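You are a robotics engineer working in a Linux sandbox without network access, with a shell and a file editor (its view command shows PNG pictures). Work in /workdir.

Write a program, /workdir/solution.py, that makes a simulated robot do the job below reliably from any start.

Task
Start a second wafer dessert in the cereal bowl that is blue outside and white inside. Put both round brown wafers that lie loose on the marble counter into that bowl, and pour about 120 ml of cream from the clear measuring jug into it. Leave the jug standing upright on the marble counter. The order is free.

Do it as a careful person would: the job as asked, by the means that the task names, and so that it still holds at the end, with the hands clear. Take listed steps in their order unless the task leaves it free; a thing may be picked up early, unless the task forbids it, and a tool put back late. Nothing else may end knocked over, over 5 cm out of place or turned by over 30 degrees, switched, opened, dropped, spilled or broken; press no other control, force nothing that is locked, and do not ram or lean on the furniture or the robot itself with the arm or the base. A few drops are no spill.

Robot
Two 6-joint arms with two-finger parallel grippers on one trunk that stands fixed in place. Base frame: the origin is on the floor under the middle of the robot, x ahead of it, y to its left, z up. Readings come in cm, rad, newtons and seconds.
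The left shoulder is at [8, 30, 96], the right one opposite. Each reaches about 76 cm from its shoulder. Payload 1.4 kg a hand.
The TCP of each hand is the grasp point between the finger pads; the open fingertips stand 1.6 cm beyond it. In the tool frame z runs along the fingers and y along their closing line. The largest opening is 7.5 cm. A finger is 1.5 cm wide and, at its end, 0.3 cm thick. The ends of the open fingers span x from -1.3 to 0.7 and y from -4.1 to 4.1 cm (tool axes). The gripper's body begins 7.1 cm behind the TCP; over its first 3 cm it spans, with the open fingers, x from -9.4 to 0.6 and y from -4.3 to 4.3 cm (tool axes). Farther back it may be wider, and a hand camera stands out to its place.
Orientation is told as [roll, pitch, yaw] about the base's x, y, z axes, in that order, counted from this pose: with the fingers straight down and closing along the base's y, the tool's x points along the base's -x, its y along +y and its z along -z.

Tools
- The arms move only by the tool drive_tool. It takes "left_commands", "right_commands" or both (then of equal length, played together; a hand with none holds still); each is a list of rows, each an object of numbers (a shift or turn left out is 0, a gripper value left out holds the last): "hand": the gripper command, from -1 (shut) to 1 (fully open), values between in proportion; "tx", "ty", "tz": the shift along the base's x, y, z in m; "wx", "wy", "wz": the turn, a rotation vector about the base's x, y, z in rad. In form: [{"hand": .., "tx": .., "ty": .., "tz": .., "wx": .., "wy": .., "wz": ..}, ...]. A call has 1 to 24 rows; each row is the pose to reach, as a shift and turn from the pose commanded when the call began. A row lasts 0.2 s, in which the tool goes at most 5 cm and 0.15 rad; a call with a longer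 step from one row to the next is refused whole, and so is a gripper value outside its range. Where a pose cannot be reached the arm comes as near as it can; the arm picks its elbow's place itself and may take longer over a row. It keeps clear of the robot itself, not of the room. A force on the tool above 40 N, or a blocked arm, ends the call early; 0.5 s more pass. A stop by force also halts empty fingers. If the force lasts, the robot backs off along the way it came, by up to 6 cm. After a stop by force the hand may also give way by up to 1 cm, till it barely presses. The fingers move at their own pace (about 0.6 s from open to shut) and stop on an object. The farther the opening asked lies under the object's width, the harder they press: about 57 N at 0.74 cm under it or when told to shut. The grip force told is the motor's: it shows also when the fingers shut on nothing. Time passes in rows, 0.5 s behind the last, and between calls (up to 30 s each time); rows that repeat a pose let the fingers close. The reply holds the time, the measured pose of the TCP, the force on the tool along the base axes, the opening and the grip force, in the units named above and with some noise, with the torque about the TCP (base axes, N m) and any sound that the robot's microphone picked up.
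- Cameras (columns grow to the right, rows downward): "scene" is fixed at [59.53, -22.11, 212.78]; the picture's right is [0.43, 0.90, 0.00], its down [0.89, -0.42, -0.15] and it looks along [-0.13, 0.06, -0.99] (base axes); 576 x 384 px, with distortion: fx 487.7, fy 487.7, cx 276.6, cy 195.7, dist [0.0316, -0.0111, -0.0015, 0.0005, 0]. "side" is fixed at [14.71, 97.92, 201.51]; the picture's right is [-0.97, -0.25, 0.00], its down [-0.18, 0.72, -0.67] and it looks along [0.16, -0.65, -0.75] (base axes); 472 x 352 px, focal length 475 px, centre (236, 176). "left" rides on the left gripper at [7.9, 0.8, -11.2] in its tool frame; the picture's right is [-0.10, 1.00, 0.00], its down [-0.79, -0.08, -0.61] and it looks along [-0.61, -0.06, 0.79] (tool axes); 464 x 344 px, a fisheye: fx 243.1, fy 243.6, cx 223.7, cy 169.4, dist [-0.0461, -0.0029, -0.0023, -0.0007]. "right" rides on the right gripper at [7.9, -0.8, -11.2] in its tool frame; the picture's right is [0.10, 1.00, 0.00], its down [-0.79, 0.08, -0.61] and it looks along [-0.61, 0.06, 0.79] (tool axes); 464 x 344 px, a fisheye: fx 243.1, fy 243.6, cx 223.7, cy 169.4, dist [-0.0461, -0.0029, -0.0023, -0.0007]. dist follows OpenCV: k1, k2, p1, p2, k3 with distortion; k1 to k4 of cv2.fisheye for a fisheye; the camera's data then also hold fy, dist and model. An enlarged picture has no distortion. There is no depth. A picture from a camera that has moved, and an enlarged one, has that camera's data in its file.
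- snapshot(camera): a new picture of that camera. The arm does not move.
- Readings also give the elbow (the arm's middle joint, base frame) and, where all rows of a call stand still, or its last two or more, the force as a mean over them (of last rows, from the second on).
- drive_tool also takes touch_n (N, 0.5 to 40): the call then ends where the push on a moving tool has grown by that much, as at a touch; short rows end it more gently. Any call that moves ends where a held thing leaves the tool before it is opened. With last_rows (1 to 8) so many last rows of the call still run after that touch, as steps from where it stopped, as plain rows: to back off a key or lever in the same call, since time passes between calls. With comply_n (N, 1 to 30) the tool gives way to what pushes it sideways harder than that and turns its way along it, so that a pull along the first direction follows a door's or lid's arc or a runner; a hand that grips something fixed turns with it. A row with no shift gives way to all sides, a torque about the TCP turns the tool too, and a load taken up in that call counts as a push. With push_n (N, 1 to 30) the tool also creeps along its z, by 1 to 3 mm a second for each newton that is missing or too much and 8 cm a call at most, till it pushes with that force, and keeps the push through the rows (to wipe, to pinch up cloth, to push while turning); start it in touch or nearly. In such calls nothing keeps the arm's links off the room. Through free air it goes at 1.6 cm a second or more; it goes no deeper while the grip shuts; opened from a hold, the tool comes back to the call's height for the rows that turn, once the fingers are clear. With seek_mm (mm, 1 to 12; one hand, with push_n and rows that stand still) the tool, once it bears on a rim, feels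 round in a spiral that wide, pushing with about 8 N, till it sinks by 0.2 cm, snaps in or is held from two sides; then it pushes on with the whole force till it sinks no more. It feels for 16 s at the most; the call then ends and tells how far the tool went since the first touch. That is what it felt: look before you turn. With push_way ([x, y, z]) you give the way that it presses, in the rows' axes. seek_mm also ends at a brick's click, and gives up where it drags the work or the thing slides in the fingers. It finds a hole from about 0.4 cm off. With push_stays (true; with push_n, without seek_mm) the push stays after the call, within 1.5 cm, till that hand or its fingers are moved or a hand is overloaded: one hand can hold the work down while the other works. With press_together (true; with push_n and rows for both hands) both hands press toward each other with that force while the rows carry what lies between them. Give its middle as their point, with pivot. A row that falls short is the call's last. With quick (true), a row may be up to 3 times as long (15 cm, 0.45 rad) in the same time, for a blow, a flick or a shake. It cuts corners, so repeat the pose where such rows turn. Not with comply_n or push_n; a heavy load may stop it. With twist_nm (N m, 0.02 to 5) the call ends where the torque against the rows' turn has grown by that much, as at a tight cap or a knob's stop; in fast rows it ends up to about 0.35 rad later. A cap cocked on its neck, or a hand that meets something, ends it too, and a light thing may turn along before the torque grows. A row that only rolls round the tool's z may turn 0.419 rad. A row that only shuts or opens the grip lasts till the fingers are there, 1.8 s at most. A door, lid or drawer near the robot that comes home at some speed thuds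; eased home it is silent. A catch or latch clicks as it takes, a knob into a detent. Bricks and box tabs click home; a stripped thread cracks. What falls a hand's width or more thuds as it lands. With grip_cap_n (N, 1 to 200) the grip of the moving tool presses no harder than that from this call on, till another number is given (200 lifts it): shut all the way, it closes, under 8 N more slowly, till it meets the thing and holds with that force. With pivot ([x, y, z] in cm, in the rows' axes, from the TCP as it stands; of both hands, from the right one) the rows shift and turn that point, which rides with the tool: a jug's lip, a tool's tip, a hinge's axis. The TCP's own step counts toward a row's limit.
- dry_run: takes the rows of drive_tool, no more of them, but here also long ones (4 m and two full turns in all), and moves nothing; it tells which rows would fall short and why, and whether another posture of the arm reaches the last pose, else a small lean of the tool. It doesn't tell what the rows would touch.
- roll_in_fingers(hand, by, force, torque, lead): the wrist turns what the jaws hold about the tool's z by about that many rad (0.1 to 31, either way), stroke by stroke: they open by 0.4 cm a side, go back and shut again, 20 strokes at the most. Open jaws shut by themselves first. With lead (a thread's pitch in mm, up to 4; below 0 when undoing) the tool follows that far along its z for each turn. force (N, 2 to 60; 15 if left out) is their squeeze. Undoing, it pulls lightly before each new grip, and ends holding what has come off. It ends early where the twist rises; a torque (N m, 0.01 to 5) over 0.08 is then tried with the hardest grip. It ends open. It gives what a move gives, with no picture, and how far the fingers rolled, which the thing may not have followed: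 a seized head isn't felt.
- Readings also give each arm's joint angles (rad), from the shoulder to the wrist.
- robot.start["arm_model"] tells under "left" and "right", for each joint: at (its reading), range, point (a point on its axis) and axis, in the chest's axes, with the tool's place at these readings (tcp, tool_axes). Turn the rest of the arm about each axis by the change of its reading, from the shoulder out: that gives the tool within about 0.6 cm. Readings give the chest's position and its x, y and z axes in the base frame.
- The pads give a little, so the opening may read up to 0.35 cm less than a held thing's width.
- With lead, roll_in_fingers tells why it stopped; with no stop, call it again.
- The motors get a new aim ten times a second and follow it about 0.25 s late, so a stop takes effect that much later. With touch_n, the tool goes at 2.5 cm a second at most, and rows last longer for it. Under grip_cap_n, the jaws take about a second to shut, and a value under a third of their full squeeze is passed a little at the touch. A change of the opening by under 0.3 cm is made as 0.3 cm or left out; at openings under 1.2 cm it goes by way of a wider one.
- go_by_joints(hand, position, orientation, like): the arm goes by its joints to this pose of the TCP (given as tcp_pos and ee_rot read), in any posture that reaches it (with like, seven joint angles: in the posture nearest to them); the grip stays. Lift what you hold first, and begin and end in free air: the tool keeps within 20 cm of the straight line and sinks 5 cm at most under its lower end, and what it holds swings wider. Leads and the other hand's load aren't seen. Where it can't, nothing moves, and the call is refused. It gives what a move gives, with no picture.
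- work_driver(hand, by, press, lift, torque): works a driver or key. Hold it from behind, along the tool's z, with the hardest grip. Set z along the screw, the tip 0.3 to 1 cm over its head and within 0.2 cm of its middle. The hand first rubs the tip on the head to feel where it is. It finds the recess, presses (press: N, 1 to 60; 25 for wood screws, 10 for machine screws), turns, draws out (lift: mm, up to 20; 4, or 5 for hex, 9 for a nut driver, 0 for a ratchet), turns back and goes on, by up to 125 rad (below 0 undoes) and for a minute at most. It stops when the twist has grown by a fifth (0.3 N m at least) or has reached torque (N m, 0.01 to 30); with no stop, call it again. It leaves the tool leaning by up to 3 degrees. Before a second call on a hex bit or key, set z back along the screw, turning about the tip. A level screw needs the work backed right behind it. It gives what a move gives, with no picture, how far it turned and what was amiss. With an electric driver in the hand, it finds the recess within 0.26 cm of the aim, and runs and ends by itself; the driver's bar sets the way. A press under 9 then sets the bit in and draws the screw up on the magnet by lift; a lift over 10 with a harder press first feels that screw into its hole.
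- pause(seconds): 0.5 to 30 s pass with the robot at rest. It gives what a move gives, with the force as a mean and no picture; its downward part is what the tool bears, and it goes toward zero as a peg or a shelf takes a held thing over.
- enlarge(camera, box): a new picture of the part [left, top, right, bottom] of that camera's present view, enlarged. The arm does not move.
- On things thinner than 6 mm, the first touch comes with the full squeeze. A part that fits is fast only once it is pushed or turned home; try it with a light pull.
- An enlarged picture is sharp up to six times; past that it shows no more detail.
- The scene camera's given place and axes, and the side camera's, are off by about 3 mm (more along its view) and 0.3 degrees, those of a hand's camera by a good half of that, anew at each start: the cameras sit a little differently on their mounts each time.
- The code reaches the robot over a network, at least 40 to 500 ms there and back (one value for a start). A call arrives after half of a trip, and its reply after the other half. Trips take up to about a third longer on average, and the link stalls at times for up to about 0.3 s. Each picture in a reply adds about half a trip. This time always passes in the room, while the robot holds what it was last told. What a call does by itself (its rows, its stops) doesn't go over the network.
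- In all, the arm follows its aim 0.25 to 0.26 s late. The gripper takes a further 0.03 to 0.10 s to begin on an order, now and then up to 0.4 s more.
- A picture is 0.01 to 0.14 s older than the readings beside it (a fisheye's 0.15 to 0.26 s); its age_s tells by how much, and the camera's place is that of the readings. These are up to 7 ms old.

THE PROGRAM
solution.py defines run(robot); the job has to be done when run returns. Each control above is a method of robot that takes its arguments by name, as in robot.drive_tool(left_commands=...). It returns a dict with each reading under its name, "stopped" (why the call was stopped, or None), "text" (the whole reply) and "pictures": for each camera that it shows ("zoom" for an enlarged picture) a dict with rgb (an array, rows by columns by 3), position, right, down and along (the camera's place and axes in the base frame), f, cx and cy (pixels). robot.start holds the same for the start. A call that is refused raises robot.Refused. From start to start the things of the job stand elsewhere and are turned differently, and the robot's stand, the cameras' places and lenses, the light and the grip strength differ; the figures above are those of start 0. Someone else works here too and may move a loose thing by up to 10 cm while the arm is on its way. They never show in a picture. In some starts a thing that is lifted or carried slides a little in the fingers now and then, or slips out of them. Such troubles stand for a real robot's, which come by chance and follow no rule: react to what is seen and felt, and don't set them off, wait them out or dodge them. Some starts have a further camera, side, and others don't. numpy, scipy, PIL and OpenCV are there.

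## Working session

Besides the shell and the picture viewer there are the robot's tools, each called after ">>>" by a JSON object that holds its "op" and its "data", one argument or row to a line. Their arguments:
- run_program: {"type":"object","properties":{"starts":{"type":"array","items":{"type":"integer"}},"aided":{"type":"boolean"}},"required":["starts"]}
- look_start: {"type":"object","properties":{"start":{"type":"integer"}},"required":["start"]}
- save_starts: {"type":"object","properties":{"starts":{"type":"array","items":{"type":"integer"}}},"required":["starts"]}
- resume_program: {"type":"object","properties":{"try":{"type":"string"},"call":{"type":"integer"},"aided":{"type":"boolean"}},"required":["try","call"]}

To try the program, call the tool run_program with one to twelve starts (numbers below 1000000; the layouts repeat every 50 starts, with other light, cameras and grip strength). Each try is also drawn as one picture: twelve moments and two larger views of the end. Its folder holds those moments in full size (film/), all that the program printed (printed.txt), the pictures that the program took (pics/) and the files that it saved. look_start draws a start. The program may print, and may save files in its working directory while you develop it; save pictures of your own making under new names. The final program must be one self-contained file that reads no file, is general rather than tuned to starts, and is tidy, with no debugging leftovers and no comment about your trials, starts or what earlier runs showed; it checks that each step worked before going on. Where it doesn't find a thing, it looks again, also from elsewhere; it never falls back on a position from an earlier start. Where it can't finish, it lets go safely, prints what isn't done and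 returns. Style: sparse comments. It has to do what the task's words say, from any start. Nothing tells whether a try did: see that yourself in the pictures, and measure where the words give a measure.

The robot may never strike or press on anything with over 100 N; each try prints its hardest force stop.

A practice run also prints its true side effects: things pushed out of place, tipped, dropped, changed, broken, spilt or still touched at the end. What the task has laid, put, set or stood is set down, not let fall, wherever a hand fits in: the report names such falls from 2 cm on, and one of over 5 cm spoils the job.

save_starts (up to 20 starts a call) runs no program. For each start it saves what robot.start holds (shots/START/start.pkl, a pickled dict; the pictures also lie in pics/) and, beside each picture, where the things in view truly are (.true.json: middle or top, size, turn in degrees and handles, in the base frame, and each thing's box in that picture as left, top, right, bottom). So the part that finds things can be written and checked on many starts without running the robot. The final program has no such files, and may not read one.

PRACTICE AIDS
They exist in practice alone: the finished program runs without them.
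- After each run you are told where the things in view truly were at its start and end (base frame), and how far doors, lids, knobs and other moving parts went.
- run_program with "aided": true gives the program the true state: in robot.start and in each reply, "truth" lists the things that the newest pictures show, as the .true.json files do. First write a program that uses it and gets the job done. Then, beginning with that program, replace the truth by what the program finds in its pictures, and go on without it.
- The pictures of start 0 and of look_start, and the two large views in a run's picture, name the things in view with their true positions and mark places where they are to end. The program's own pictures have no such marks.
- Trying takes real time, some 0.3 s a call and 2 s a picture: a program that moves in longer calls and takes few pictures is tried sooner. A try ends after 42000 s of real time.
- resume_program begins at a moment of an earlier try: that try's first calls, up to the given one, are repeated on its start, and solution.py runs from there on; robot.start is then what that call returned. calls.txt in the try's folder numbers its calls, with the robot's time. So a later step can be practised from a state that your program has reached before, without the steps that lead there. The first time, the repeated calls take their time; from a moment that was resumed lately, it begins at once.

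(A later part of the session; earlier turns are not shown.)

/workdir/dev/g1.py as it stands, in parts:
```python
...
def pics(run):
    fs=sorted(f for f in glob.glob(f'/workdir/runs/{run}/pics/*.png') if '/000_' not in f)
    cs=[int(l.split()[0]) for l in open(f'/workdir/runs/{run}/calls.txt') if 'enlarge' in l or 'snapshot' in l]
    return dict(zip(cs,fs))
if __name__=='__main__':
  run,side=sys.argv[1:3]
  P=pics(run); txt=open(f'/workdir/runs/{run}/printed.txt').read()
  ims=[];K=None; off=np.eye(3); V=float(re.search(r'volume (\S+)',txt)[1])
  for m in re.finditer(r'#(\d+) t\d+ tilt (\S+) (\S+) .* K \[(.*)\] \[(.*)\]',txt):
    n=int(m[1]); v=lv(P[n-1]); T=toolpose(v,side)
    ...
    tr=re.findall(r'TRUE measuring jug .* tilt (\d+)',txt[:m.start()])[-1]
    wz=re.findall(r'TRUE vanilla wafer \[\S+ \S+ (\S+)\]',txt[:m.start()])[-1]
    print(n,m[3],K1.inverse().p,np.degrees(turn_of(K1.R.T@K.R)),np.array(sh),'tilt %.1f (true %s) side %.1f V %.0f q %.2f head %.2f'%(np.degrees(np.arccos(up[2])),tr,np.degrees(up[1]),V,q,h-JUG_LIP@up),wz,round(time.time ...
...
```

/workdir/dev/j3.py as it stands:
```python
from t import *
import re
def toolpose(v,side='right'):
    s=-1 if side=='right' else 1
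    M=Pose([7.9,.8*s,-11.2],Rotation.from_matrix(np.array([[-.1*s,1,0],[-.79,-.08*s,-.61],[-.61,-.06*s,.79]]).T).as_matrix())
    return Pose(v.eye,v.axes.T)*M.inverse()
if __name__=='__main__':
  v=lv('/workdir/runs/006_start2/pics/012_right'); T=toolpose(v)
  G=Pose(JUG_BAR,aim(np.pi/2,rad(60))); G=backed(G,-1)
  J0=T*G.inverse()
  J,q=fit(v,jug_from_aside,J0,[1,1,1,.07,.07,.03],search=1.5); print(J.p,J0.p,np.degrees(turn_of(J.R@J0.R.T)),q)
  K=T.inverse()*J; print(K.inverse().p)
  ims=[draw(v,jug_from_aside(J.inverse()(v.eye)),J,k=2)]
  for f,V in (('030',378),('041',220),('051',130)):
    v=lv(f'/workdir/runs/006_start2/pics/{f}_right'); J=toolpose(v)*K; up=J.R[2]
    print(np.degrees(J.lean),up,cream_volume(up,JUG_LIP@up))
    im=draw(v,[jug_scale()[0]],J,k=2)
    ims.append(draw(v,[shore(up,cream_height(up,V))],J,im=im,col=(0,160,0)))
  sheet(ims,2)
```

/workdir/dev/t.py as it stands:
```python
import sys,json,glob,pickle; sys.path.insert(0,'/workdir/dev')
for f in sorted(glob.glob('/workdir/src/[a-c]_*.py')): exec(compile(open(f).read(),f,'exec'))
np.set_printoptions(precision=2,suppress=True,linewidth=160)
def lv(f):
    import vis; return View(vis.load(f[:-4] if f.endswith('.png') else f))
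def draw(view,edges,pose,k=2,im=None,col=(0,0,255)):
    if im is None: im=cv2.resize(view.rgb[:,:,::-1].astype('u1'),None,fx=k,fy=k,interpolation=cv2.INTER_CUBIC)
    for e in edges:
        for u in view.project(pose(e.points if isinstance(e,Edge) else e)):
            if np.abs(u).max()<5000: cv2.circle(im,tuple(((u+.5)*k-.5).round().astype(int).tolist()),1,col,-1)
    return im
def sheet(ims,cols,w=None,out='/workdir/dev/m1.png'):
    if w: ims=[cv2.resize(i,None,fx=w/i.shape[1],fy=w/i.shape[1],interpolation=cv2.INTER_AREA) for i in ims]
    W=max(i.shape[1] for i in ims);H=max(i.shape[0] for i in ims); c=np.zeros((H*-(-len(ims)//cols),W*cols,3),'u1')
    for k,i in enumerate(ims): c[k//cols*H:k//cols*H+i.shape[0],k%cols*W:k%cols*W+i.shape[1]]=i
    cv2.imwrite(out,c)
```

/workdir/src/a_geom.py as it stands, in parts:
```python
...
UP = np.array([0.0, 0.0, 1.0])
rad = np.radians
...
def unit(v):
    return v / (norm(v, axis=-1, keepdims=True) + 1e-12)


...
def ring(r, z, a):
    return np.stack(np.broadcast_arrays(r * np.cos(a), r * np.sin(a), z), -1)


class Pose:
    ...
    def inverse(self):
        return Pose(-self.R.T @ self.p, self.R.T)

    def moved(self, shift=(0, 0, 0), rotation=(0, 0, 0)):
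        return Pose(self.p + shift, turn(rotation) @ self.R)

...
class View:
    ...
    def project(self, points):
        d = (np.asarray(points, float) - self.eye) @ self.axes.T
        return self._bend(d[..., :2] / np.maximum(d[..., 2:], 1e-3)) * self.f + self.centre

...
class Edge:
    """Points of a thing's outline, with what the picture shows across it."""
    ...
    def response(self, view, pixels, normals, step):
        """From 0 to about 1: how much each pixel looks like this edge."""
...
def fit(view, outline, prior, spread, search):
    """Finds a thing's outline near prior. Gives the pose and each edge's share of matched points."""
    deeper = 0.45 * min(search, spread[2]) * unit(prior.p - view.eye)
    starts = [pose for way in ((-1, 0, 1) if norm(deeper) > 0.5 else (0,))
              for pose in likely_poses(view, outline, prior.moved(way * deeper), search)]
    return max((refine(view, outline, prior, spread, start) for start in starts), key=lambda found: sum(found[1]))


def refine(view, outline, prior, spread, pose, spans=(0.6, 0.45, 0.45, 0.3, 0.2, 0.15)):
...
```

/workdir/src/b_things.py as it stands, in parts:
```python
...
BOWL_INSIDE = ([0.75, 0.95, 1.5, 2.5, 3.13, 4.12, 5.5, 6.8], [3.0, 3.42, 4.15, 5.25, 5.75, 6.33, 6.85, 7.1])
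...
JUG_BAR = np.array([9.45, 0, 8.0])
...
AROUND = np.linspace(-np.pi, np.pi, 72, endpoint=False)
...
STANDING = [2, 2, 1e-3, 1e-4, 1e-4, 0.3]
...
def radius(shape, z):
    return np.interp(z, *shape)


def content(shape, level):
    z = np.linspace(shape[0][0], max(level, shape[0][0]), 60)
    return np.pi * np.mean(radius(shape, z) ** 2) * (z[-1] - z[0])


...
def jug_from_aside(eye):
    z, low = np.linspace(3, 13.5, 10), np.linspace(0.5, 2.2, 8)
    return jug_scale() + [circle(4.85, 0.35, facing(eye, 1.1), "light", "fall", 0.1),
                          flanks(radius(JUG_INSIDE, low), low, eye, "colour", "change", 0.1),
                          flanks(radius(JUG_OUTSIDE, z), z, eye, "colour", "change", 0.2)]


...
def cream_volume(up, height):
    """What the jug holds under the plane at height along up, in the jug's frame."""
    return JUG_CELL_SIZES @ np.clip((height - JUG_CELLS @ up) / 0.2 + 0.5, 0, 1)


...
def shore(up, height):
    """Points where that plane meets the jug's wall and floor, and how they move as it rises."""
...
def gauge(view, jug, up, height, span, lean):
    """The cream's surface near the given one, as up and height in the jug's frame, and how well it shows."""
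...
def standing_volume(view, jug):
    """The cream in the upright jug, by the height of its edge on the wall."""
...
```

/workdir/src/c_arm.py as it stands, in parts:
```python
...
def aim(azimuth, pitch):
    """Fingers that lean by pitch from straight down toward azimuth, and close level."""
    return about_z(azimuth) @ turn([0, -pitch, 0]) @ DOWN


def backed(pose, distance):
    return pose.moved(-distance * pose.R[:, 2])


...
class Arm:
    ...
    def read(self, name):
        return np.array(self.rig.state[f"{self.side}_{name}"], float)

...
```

View /workdir/dev/m1.png

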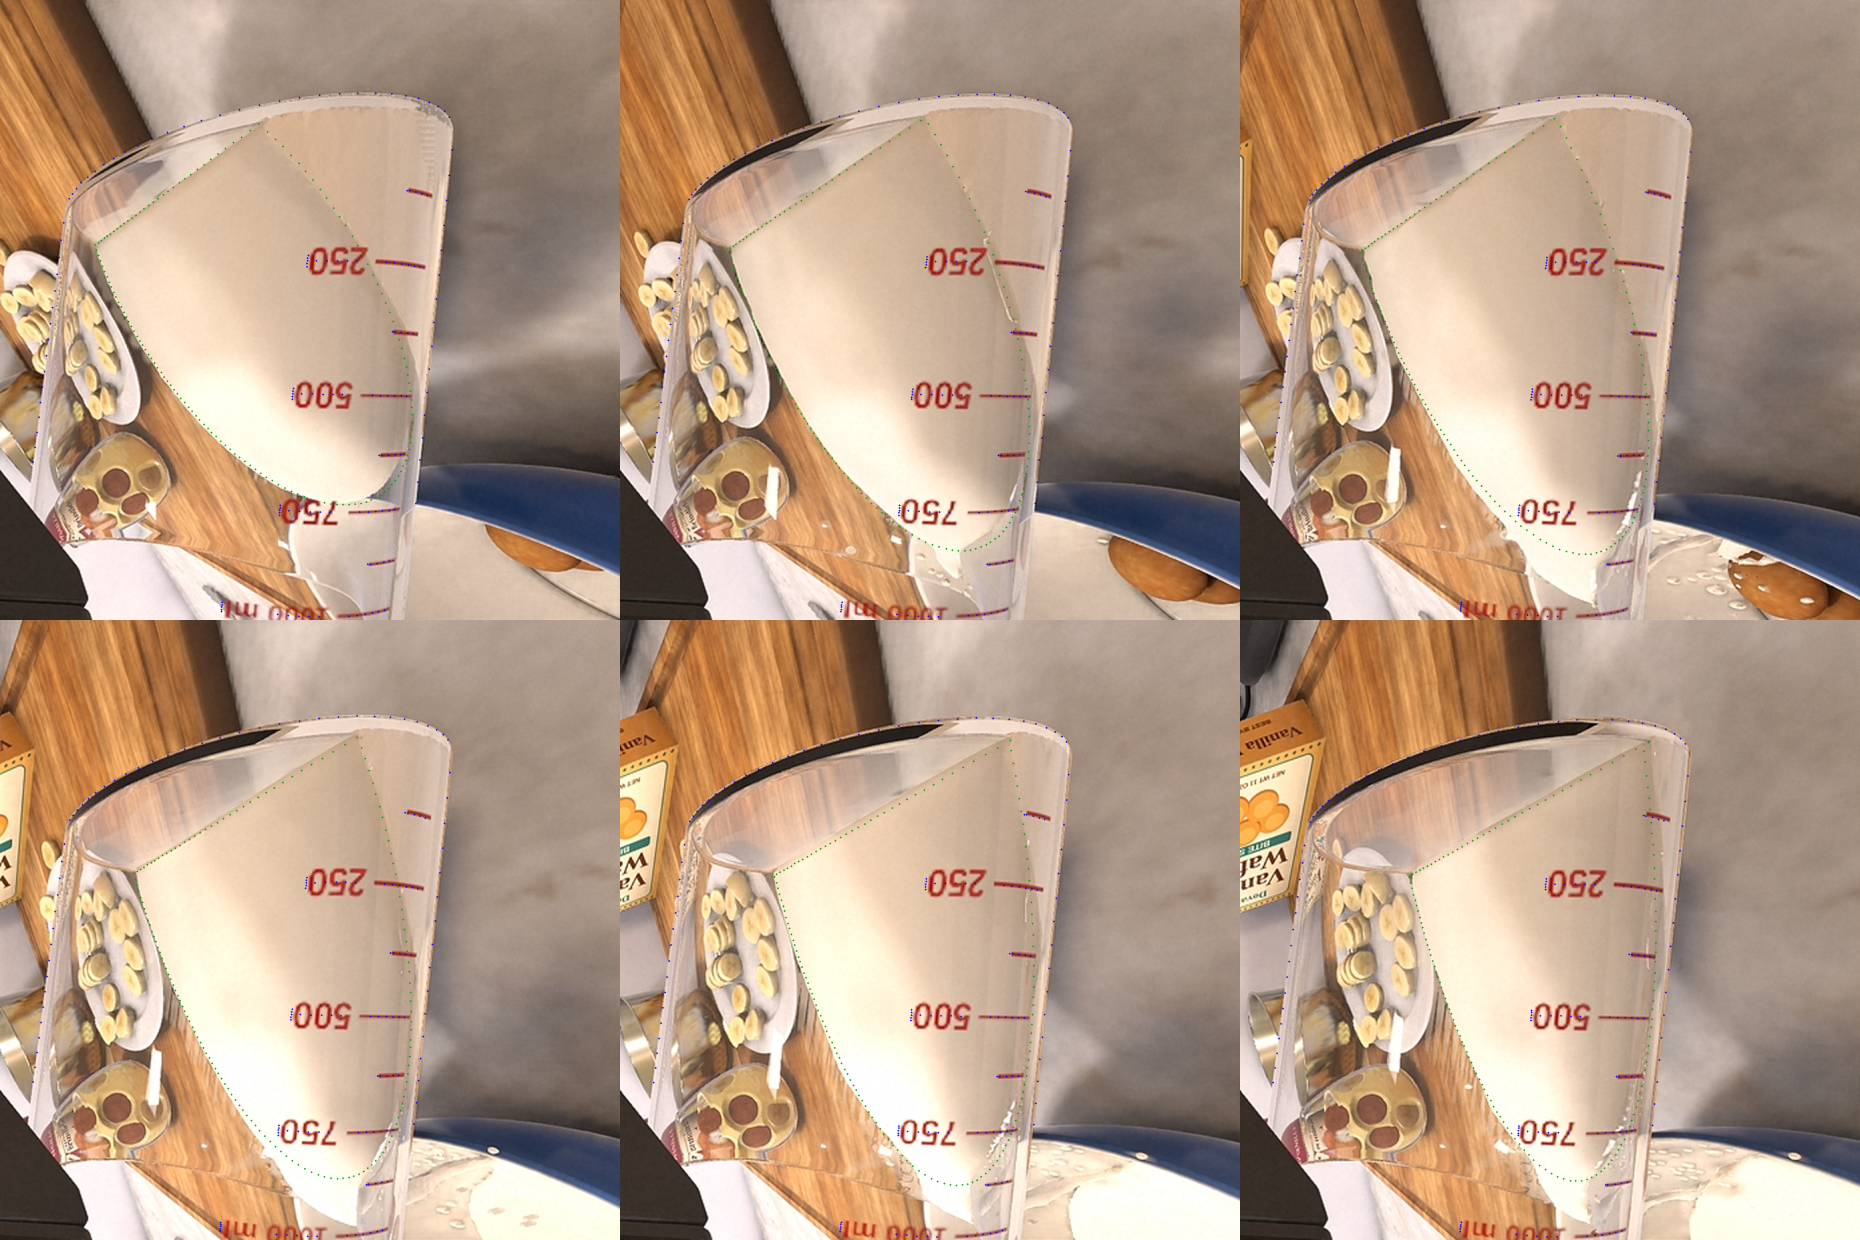

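```bash
cd /workdir; cat > dev/g2.py <<'E'
from t import *
from g1 import pics
import re
def level_scores(v,bowl,levels):
    a=np.linspace(0,2*np.pi,120,endpoint=False)
    r=radius(BOWL_INSIDE,levels)
    px=v.project(bowl(ring(r,levels,a[:,None])))
    n=unit(v.project(bowl(ring(r+.05,levels,a[:,None])))-px)
    e=Edge(None,None,None,'light','fall',.05)
    return e.response(v,px,n,1.2)
if __name__=='__main__':
  ims=[]
  for run in sys.argv[1:]:
    P=pics(run); txt=open(f'/workdir/runs/{run}/printed.txt').read()
    b=np.array(re.findall(r'fit_bowl \[(.*?)\]',txt)[-1].split(),float)
    ns=[int(m[1]) for m in re.finditer(r'#(\d+) t\d+ tilt ',txt)][5:]+[max(P)]
    L=np.arange(.9,4.5,.02)
    for n in ns:
        v=lv(P[n]); bowl,sh=refine(v,bowl_from_above,Pose(b),STANDING,Pose(b))
        R=level_scores(v,bowl,L); s=ndimage.gaussian_filter1d(R.mean(0),1.5); z=L[s.argmax()]
        wz=re.findall(r'TRUE vanilla wafer \[\S+ \S+ (\S+)\]',txt[:txt.find(f'#{n+1} ')])[-2:]
        print(run,n,bowl.p,np.array(sh),'z %.2f V %.0f q %.2f'%(z,content(BOWL_INSIDE,z),s.max()),wz)
        if n in ns[-7::2]:
          ims+=[draw(v,[ring(radius(BOWL_INSIDE,z),z,AROUND)],bowl,k=1)[:,40:540]]
          ims+=[cv2.resize(cv2.cvtColor((R*255).astype('u1'),cv2.COLOR_GRAY2BGR),(500,384))]
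  sheet(ims,4,460)
E
python3 dev/g2.py 013_start0 013_start6
```

```text
013_start0 119 [58.87  3.15 90.  ] [0.61] z 0.90 V 5 q 0.43 ['93.10', '93.20']
013_start0 122 [58.87  3.15 90.  ] [0.64] z 0.90 V 5 q 0.40 ['91.90', '91.20']
013_start0 125 [58.87  3.15 90.  ] [0.65] z 1.30 V 21 q 0.34 ['91.80', '91.90']
013_start0 128 [58.86  3.15 90.  ] [0.65] z 1.64 V 39 q 0.36 ['92.00', '92.10']
013_start0 131 [58.86  3.15 90.  ] [0.67] z 2.04 V 65 q 0.38 ['92.30', '92.30']
013_start0 134 [58.87  3.16 90.  ] [0.65] z 2.32 V 86 q 0.34 ['92.60', '92.60']
013_start0 137 [58.86  3.15 90.  ] [0.64] z 2.52 V 103 q 0.35 ['92.80', '92.80']
013_start0 140 [58.87  3.16 90.  ] [0.64] z 2.74 V 123 q 0.40 ['93.00', '93.10']
013_start0 158 [58.81  3.09 90.  ] [1.] z 3.36 V 185 q 0.64 ['93.10', '93.20']
013_start6 127 [69.3  10.07 90.  ] [0.82] z 0.90 V 5 q 0.35 ['91.20', '91.80']
013_start6 130 [69.31 10.08 90.  ] [0.75] z 0.90 V 5 q 0.34 ['91.20', '91.80']
013_start6 133 [69.29 10.07 90.  ] [0.76] z 0.90 V 5 q 0.37 ['91.20', '91.80']
013_start6 136 [69.29 10.08 90.  ] [0.76] z 0.96 V 7 q 0.37 ['91.20', '91.80']
013_start6 139 [69.29 10.08 90.  ] [0.71] z 1.44 V 28 q 0.43 ['91.80', '91.80']
013_start6 142 [69.29 10.07 90.  ] [0.75] z 1.78 V 48 q 0.46 ['91.90', '92.20']
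013_start6 145 [69.29 10.07 90.  ] [0.74] z 2.28 V 83 q 0.47 ['92.30', '92.50']
013_start6 148 [69.29 10.07 90.  ] [0.72] z 2.50 V 101 q 0.46 ['92.70', '92.60']
013_start6 165 [69.28 10.   90.  ] [0.89] z 3.12 V 160 q 0.66 ['92.60', '93.00']
```

View /workdir/dev/m1.png

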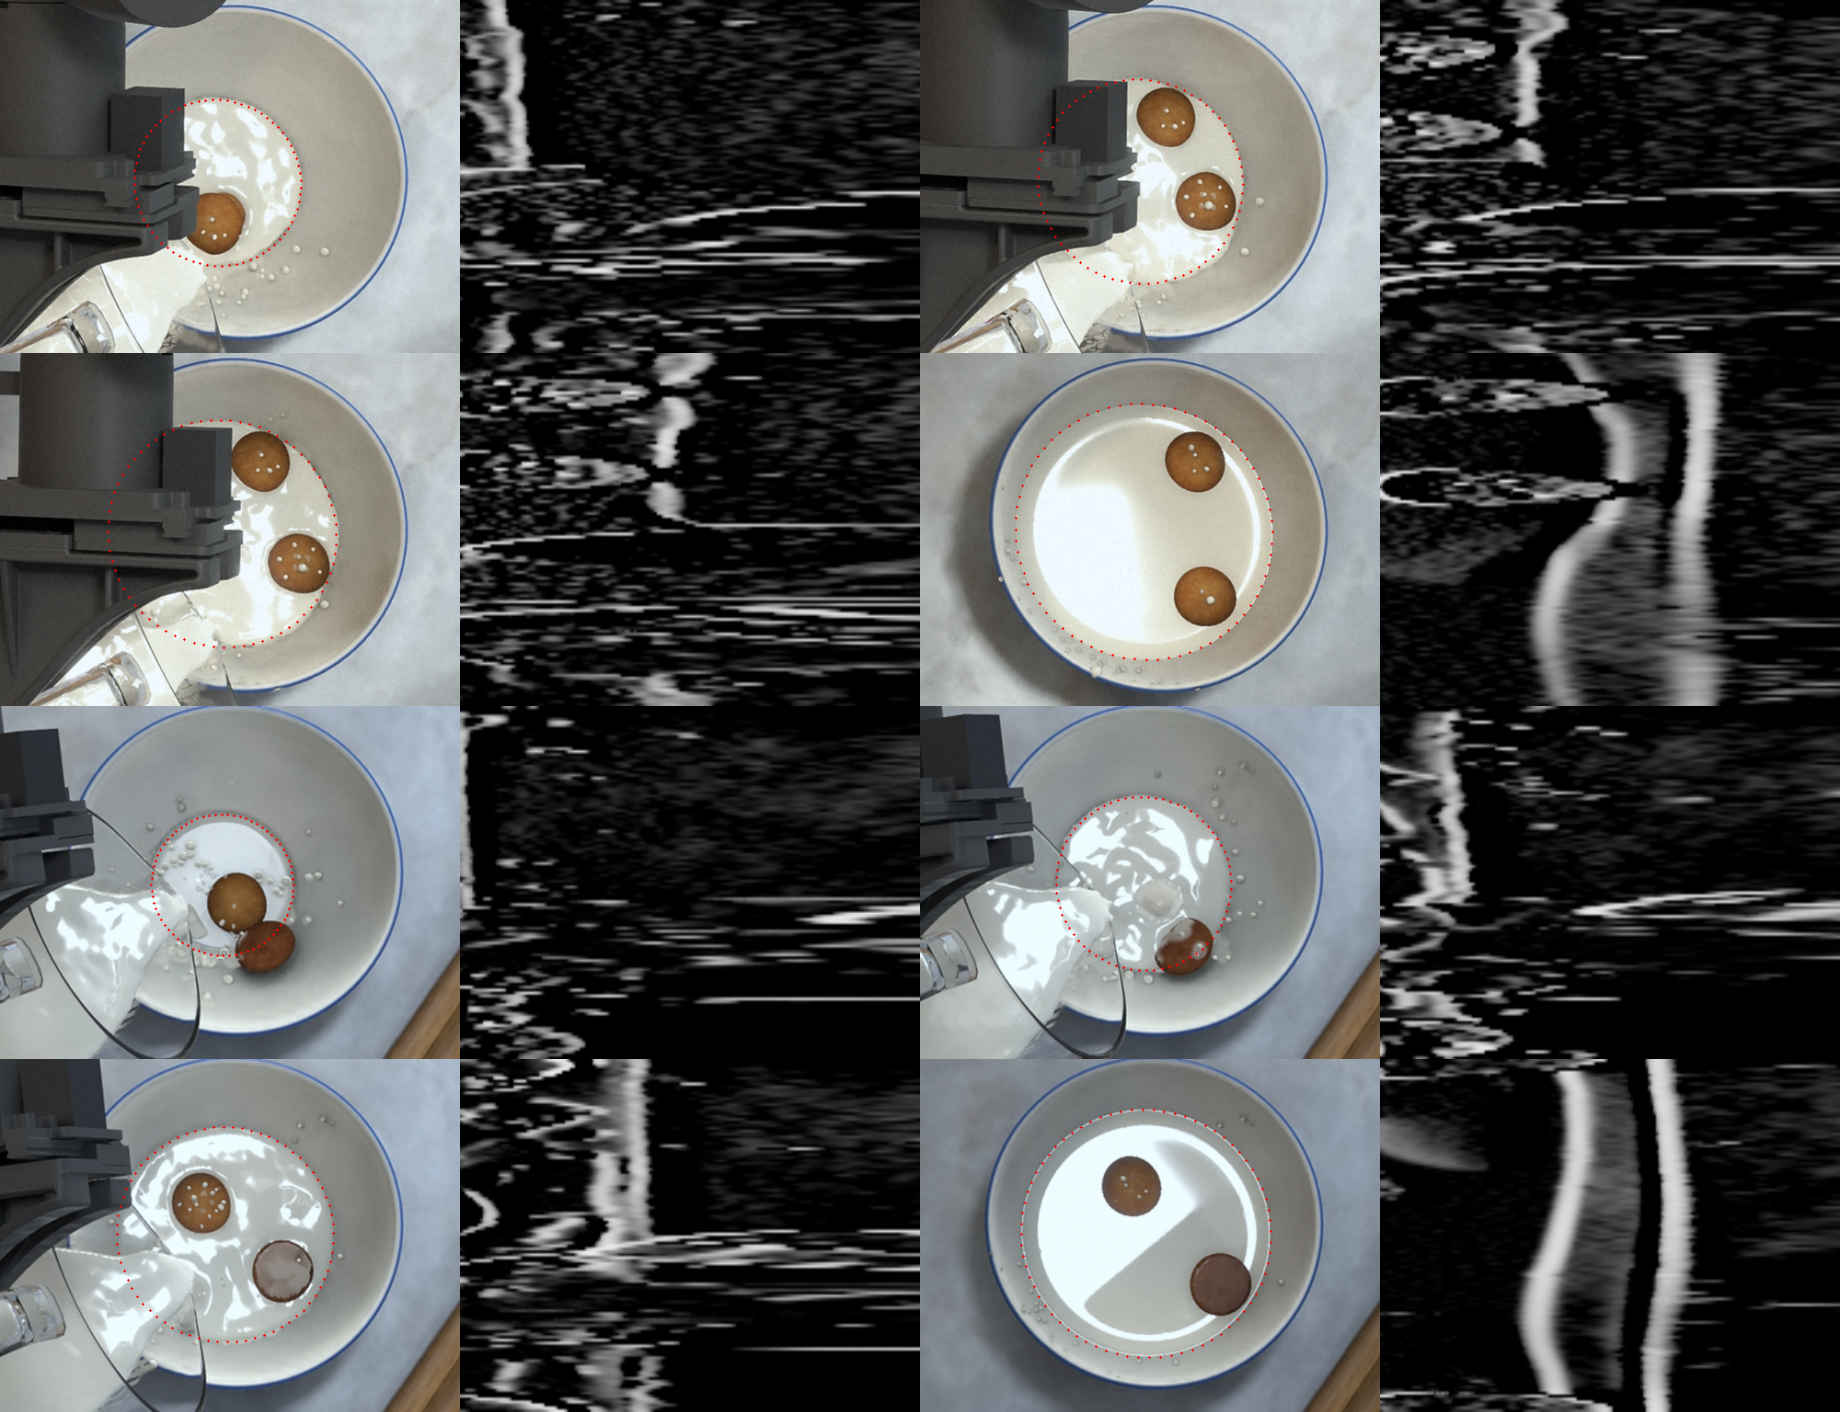

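```bash
cd /workdir; cat > dev/g3.py <<'E'
from t import *
from g1 import pics
from j3 import toolpose
import re
def stand(v,J):
    best=None
    for z in np.arange(1.2,7.5,.8):
        r=gauge(v,J,UP,z,.5,.02)
        if best is None or r[2]>best[2]: best=r
    return best
if __name__=='__main__':
  ims=[]
  for run,side,ns in (('013_start0','right',(79,82,87,153)),('013_start6','left',(88,91,96,97,160,161))):
    P=pics(run)
    for n,back in zip(ns,(8.5,5.5,0,0,0,0)):
        v=lv(P[n]); T=toolpose(v,side)
        G=backed(Pose(JUG_BAR+[0,0,.6],aim(np.pi/2,rad(62 if side=='right' else 70))),-1+back).moved(UP*1.5*(back>8))
        if side=='right' and not back: G=G.moved([0,-2,0])
        J,sh=fit(v,jug_from_aside,T*G.inverse(),[2,2,2,.07,.07,.07],2)
        up,h,q=stand(v,J)
        print(run,n,(J.inverse()*T).p,np.array(sh),'up',np.degrees(up[:2]),'h %.2f V %.0f q %.2f'%(h,cream_volume(up,h),q),np.array(standing_volume(v,J)))
        im=draw(v,jug_from_aside(J.inverse()(v.eye)),J,k=2,col=(255,0,0)); ims.append(draw(v,[shore(up,h)[0]],J,im=im,col=(0,160,0)))
  sheet([ims[i] for i in (0,1,3,4,7,9)],3,620)
E
python3 dev/g3.py
```

```text
013_start0 79 [ 9.89 -6.56 13.67] [1.   1.   1.   0.9  0.81 0.9 ] up [-0.06  0.21] h 4.19 V 298 q 0.03 [293.61   0.63]
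013_start0 82 [ 9.68 -4.13 10.37] [1.   1.   1.   0.97 1.   0.7 ] up [-0.62 -0.19] h 4.21 V 299 q 0.04 [295.24   0.62]
013_start0 87 [ 9.34 -1.34  8.23] [1.   1.   1.   0.83 0.56 0.7 ] up [ 1.27 -1.46] h 6.98 V 534 q 0.03 [285.48   0.59]
013_start0 153 [ 9.5  -1.44  8.44] [1.   0.75 0.82 0.73 0.94 0.8 ] up [ 0.21 -0.51] h 6.70 V 509 q 0.02 [145.81   0.66]
013_start6 88 [ 9.86 -6.89 12.99] [1.   1.   1.   0.4  0.62 0.85] up [ 0.4  -0.81] h 4.87 V 353 q 0.05 [625.67   0.25]
013_start6 91 [ 9.46 -4.01 10.02] [1.   1.   1.   1.   0.94 0.65] up [-0.13 -0.7 ] h 4.93 V 359 q 0.06 [847.72   0.27]
013_start6 96 [9.25 0.21 7.87] [1.   1.   1.   0.7  0.94 0.4 ] up [ 1.29 -0.83] h 4.83 V 351 q 0.03 [386.12   0.24]
013_start6 97 [9.33 0.14 7.87] [0.75 0.75 0.75 1.   0.5  0.65] up [ 1.  -1.1] h 5.00 V 364 q 0.04 [384.45   0.25]
013_start6 160 [9.22 0.12 8.72] [1.   1.   1.   0.17 0.69 0.5 ] up [-0.38 -1.65] h 3.33 V 229 q 0.03 [407.98   0.2 ]
013_start6 161 [9.32 0.05 8.64] [0.75 0.75 0.75 0.97 0.44 0.55] up [-0.7   0.49] h 3.95 V 278 q 0.04 [401.24   0.22]
```

View /workdir/dev/m1.png

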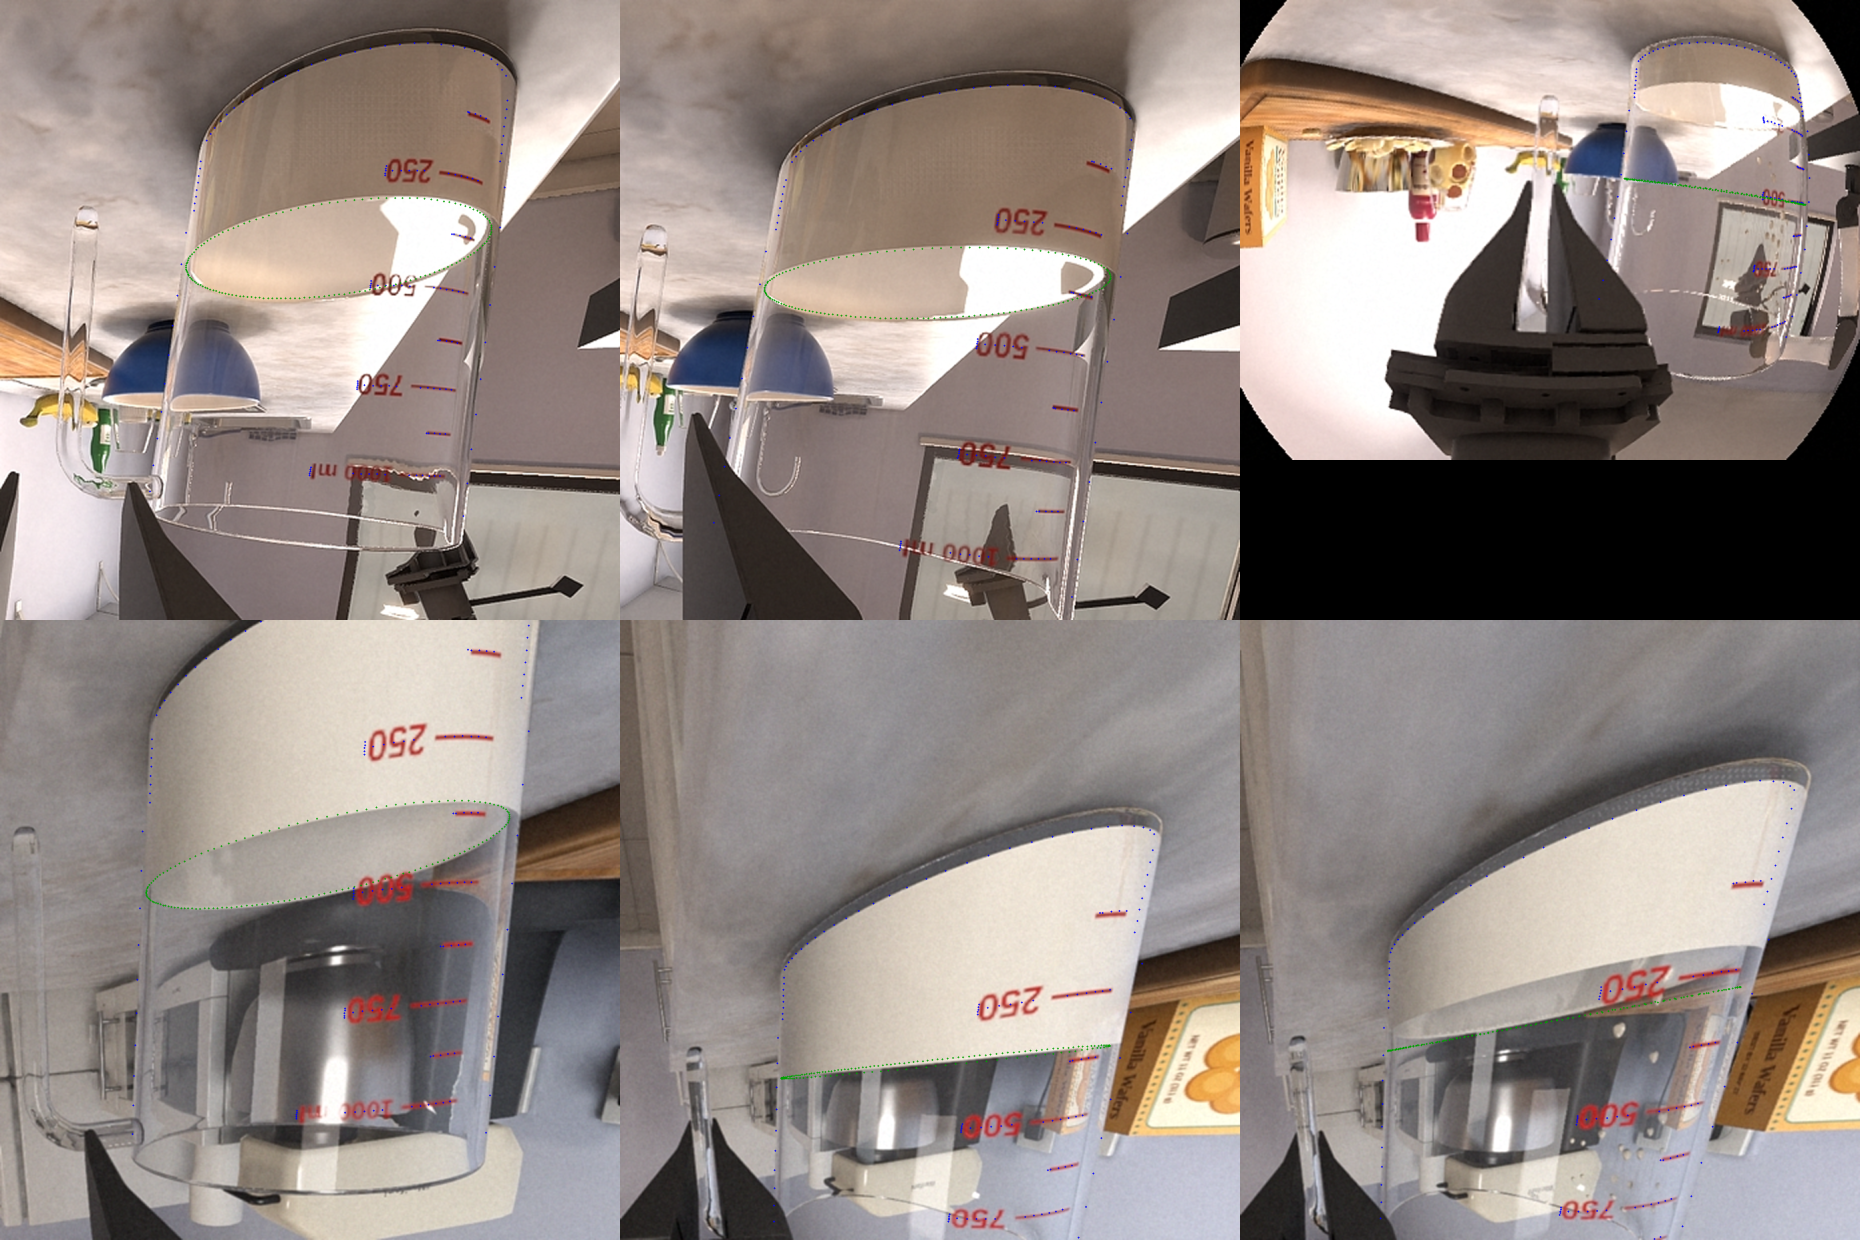

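```bash
cd /workdir; sed -i "s/V=float(re.search(r'volume (\\\\S+)',txt)\[1\])/V=float(sys.argv[3])/" dev/g1.py; python3 dev/g1.py 013_start6 left 345; cp dev/m1.png dev/m2.png; python3 - <<'E'
import sys; sys.path.insert(0,'/workdir/dev')
from t import *
from g1 import pics
A=pics('013_start0');B=pics('013_start6')
sheet([cv2.resize(cv2.imread(f)[30:350,130:450],None,fx=2,fy=2,interpolation=cv2.INTER_CUBIC) for f in (A[134],A[140],A[158],B[145],B[148],B[165])],3)
E
```

```text
112 45.74 [9.35 0.14 7.72] [-0. -0. -0.] [0.78 0.75 0.75 0.97 1.  ] tilt 46.8 (true 48) side -0.6 V 333 q 0.05 head -1.67 91.80 0.16
115 47.04 [9.35 0.13 7.74] [ 0.08 -0.05 -0.02] [0.78 0.75 0.75 1.   1.  ] tilt 48.3 (true 48) side -0.4 V 332 q 0.03 head -1.40 91.80 0.05
118 48.53 [9.35 0.13 7.72] [ 0.01 -0.02  0.01] [0.78 0.75 0.75 0.97 1.  ] tilt 49.0 (true 51) side -1.1 V 332 q 0.03 head -1.25 91.80 0.06
121 50.16 [9.35 0.15 7.69] [-0.13  0.09  0.13] [0.78 0.75 0.75 1.   1.  ] tilt 50.3 (true 51) side -1.3 V 334 q 0.03 head -0.99 91.80 0.06
124 51.55 [9.35 0.11 7.74] [ 0.23  0.01 -0.09] [0.78 0.75 0.75 0.8  1.  ] tilt 54.1 (true 54) side 0.6 V 349 q 0.03 head -0.14 91.80 0.05
127 53.20 [9.35 0.16 7.68] [-0.06  0.19  0.2 ] [0.78 0.75 0.75 1.   1.  ] tilt 54.0 (true 54) side -0.3 V 322 q 0.03 head -0.38 91.80 0.05
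130 54.57 [9.35 0.17 7.69] [-0.01  0.17  0.21] [0.78 0.75 0.75 0.87 1.  ] tilt 54.3 (true 57) side 1.2 V 325 q 0.03 head -0.31 91.80 0.05
133 56.01 [9.35 0.15 7.72] [0.18 0.09 0.16] [0.78 0.75 0.75 0.87 0.97] tilt 55.8 (true 58) side 1.1 V 317 q 0.03 head -0.10 91.80 0.06
136 57.58 [9.36 0.15 7.7 ] [0.13 0.15 0.17] [0.78 0.75 0.75 0.93 0.97] tilt 56.7 (true 60) side 0.1 V 302 q 0.03 head -0.06 91.80 0.05
139 59.20 [9.35 0.15 7.72] [0.2  0.09 0.16] [0.78 0.75 0.75 0.83 1.  ] tilt 58.9 (true 61) side -0.4 V 282 q 0.03 head 0.19 91.80 0.05
142 60.43 [9.36 0.13 7.72] [0.21 0.07 0.12] [0.78 0.75 0.75 0.83 1.  ] tilt 60.2 (true 62) side -1.1 V 271 q 0.02 head 0.32 92.20 0.05
145 62.16 [9.44 0.07 7.83] [ 0.29 -0.15  0.85] [0.62 0.75 0.75 0.83 0.97] tilt 61.2 (true 64) side 2.0 V 221 q 0.02 head 0.05 92.50 0.06
148 63.58 [9.45 0.06 7.84] [ 0.4  -0.12  0.81] [0.68 0.75 0.75 0.83 0.91] tilt 62.3 (true 65) side 0.9 V 185 q 0.02 head -0.10 92.60 0.06
```

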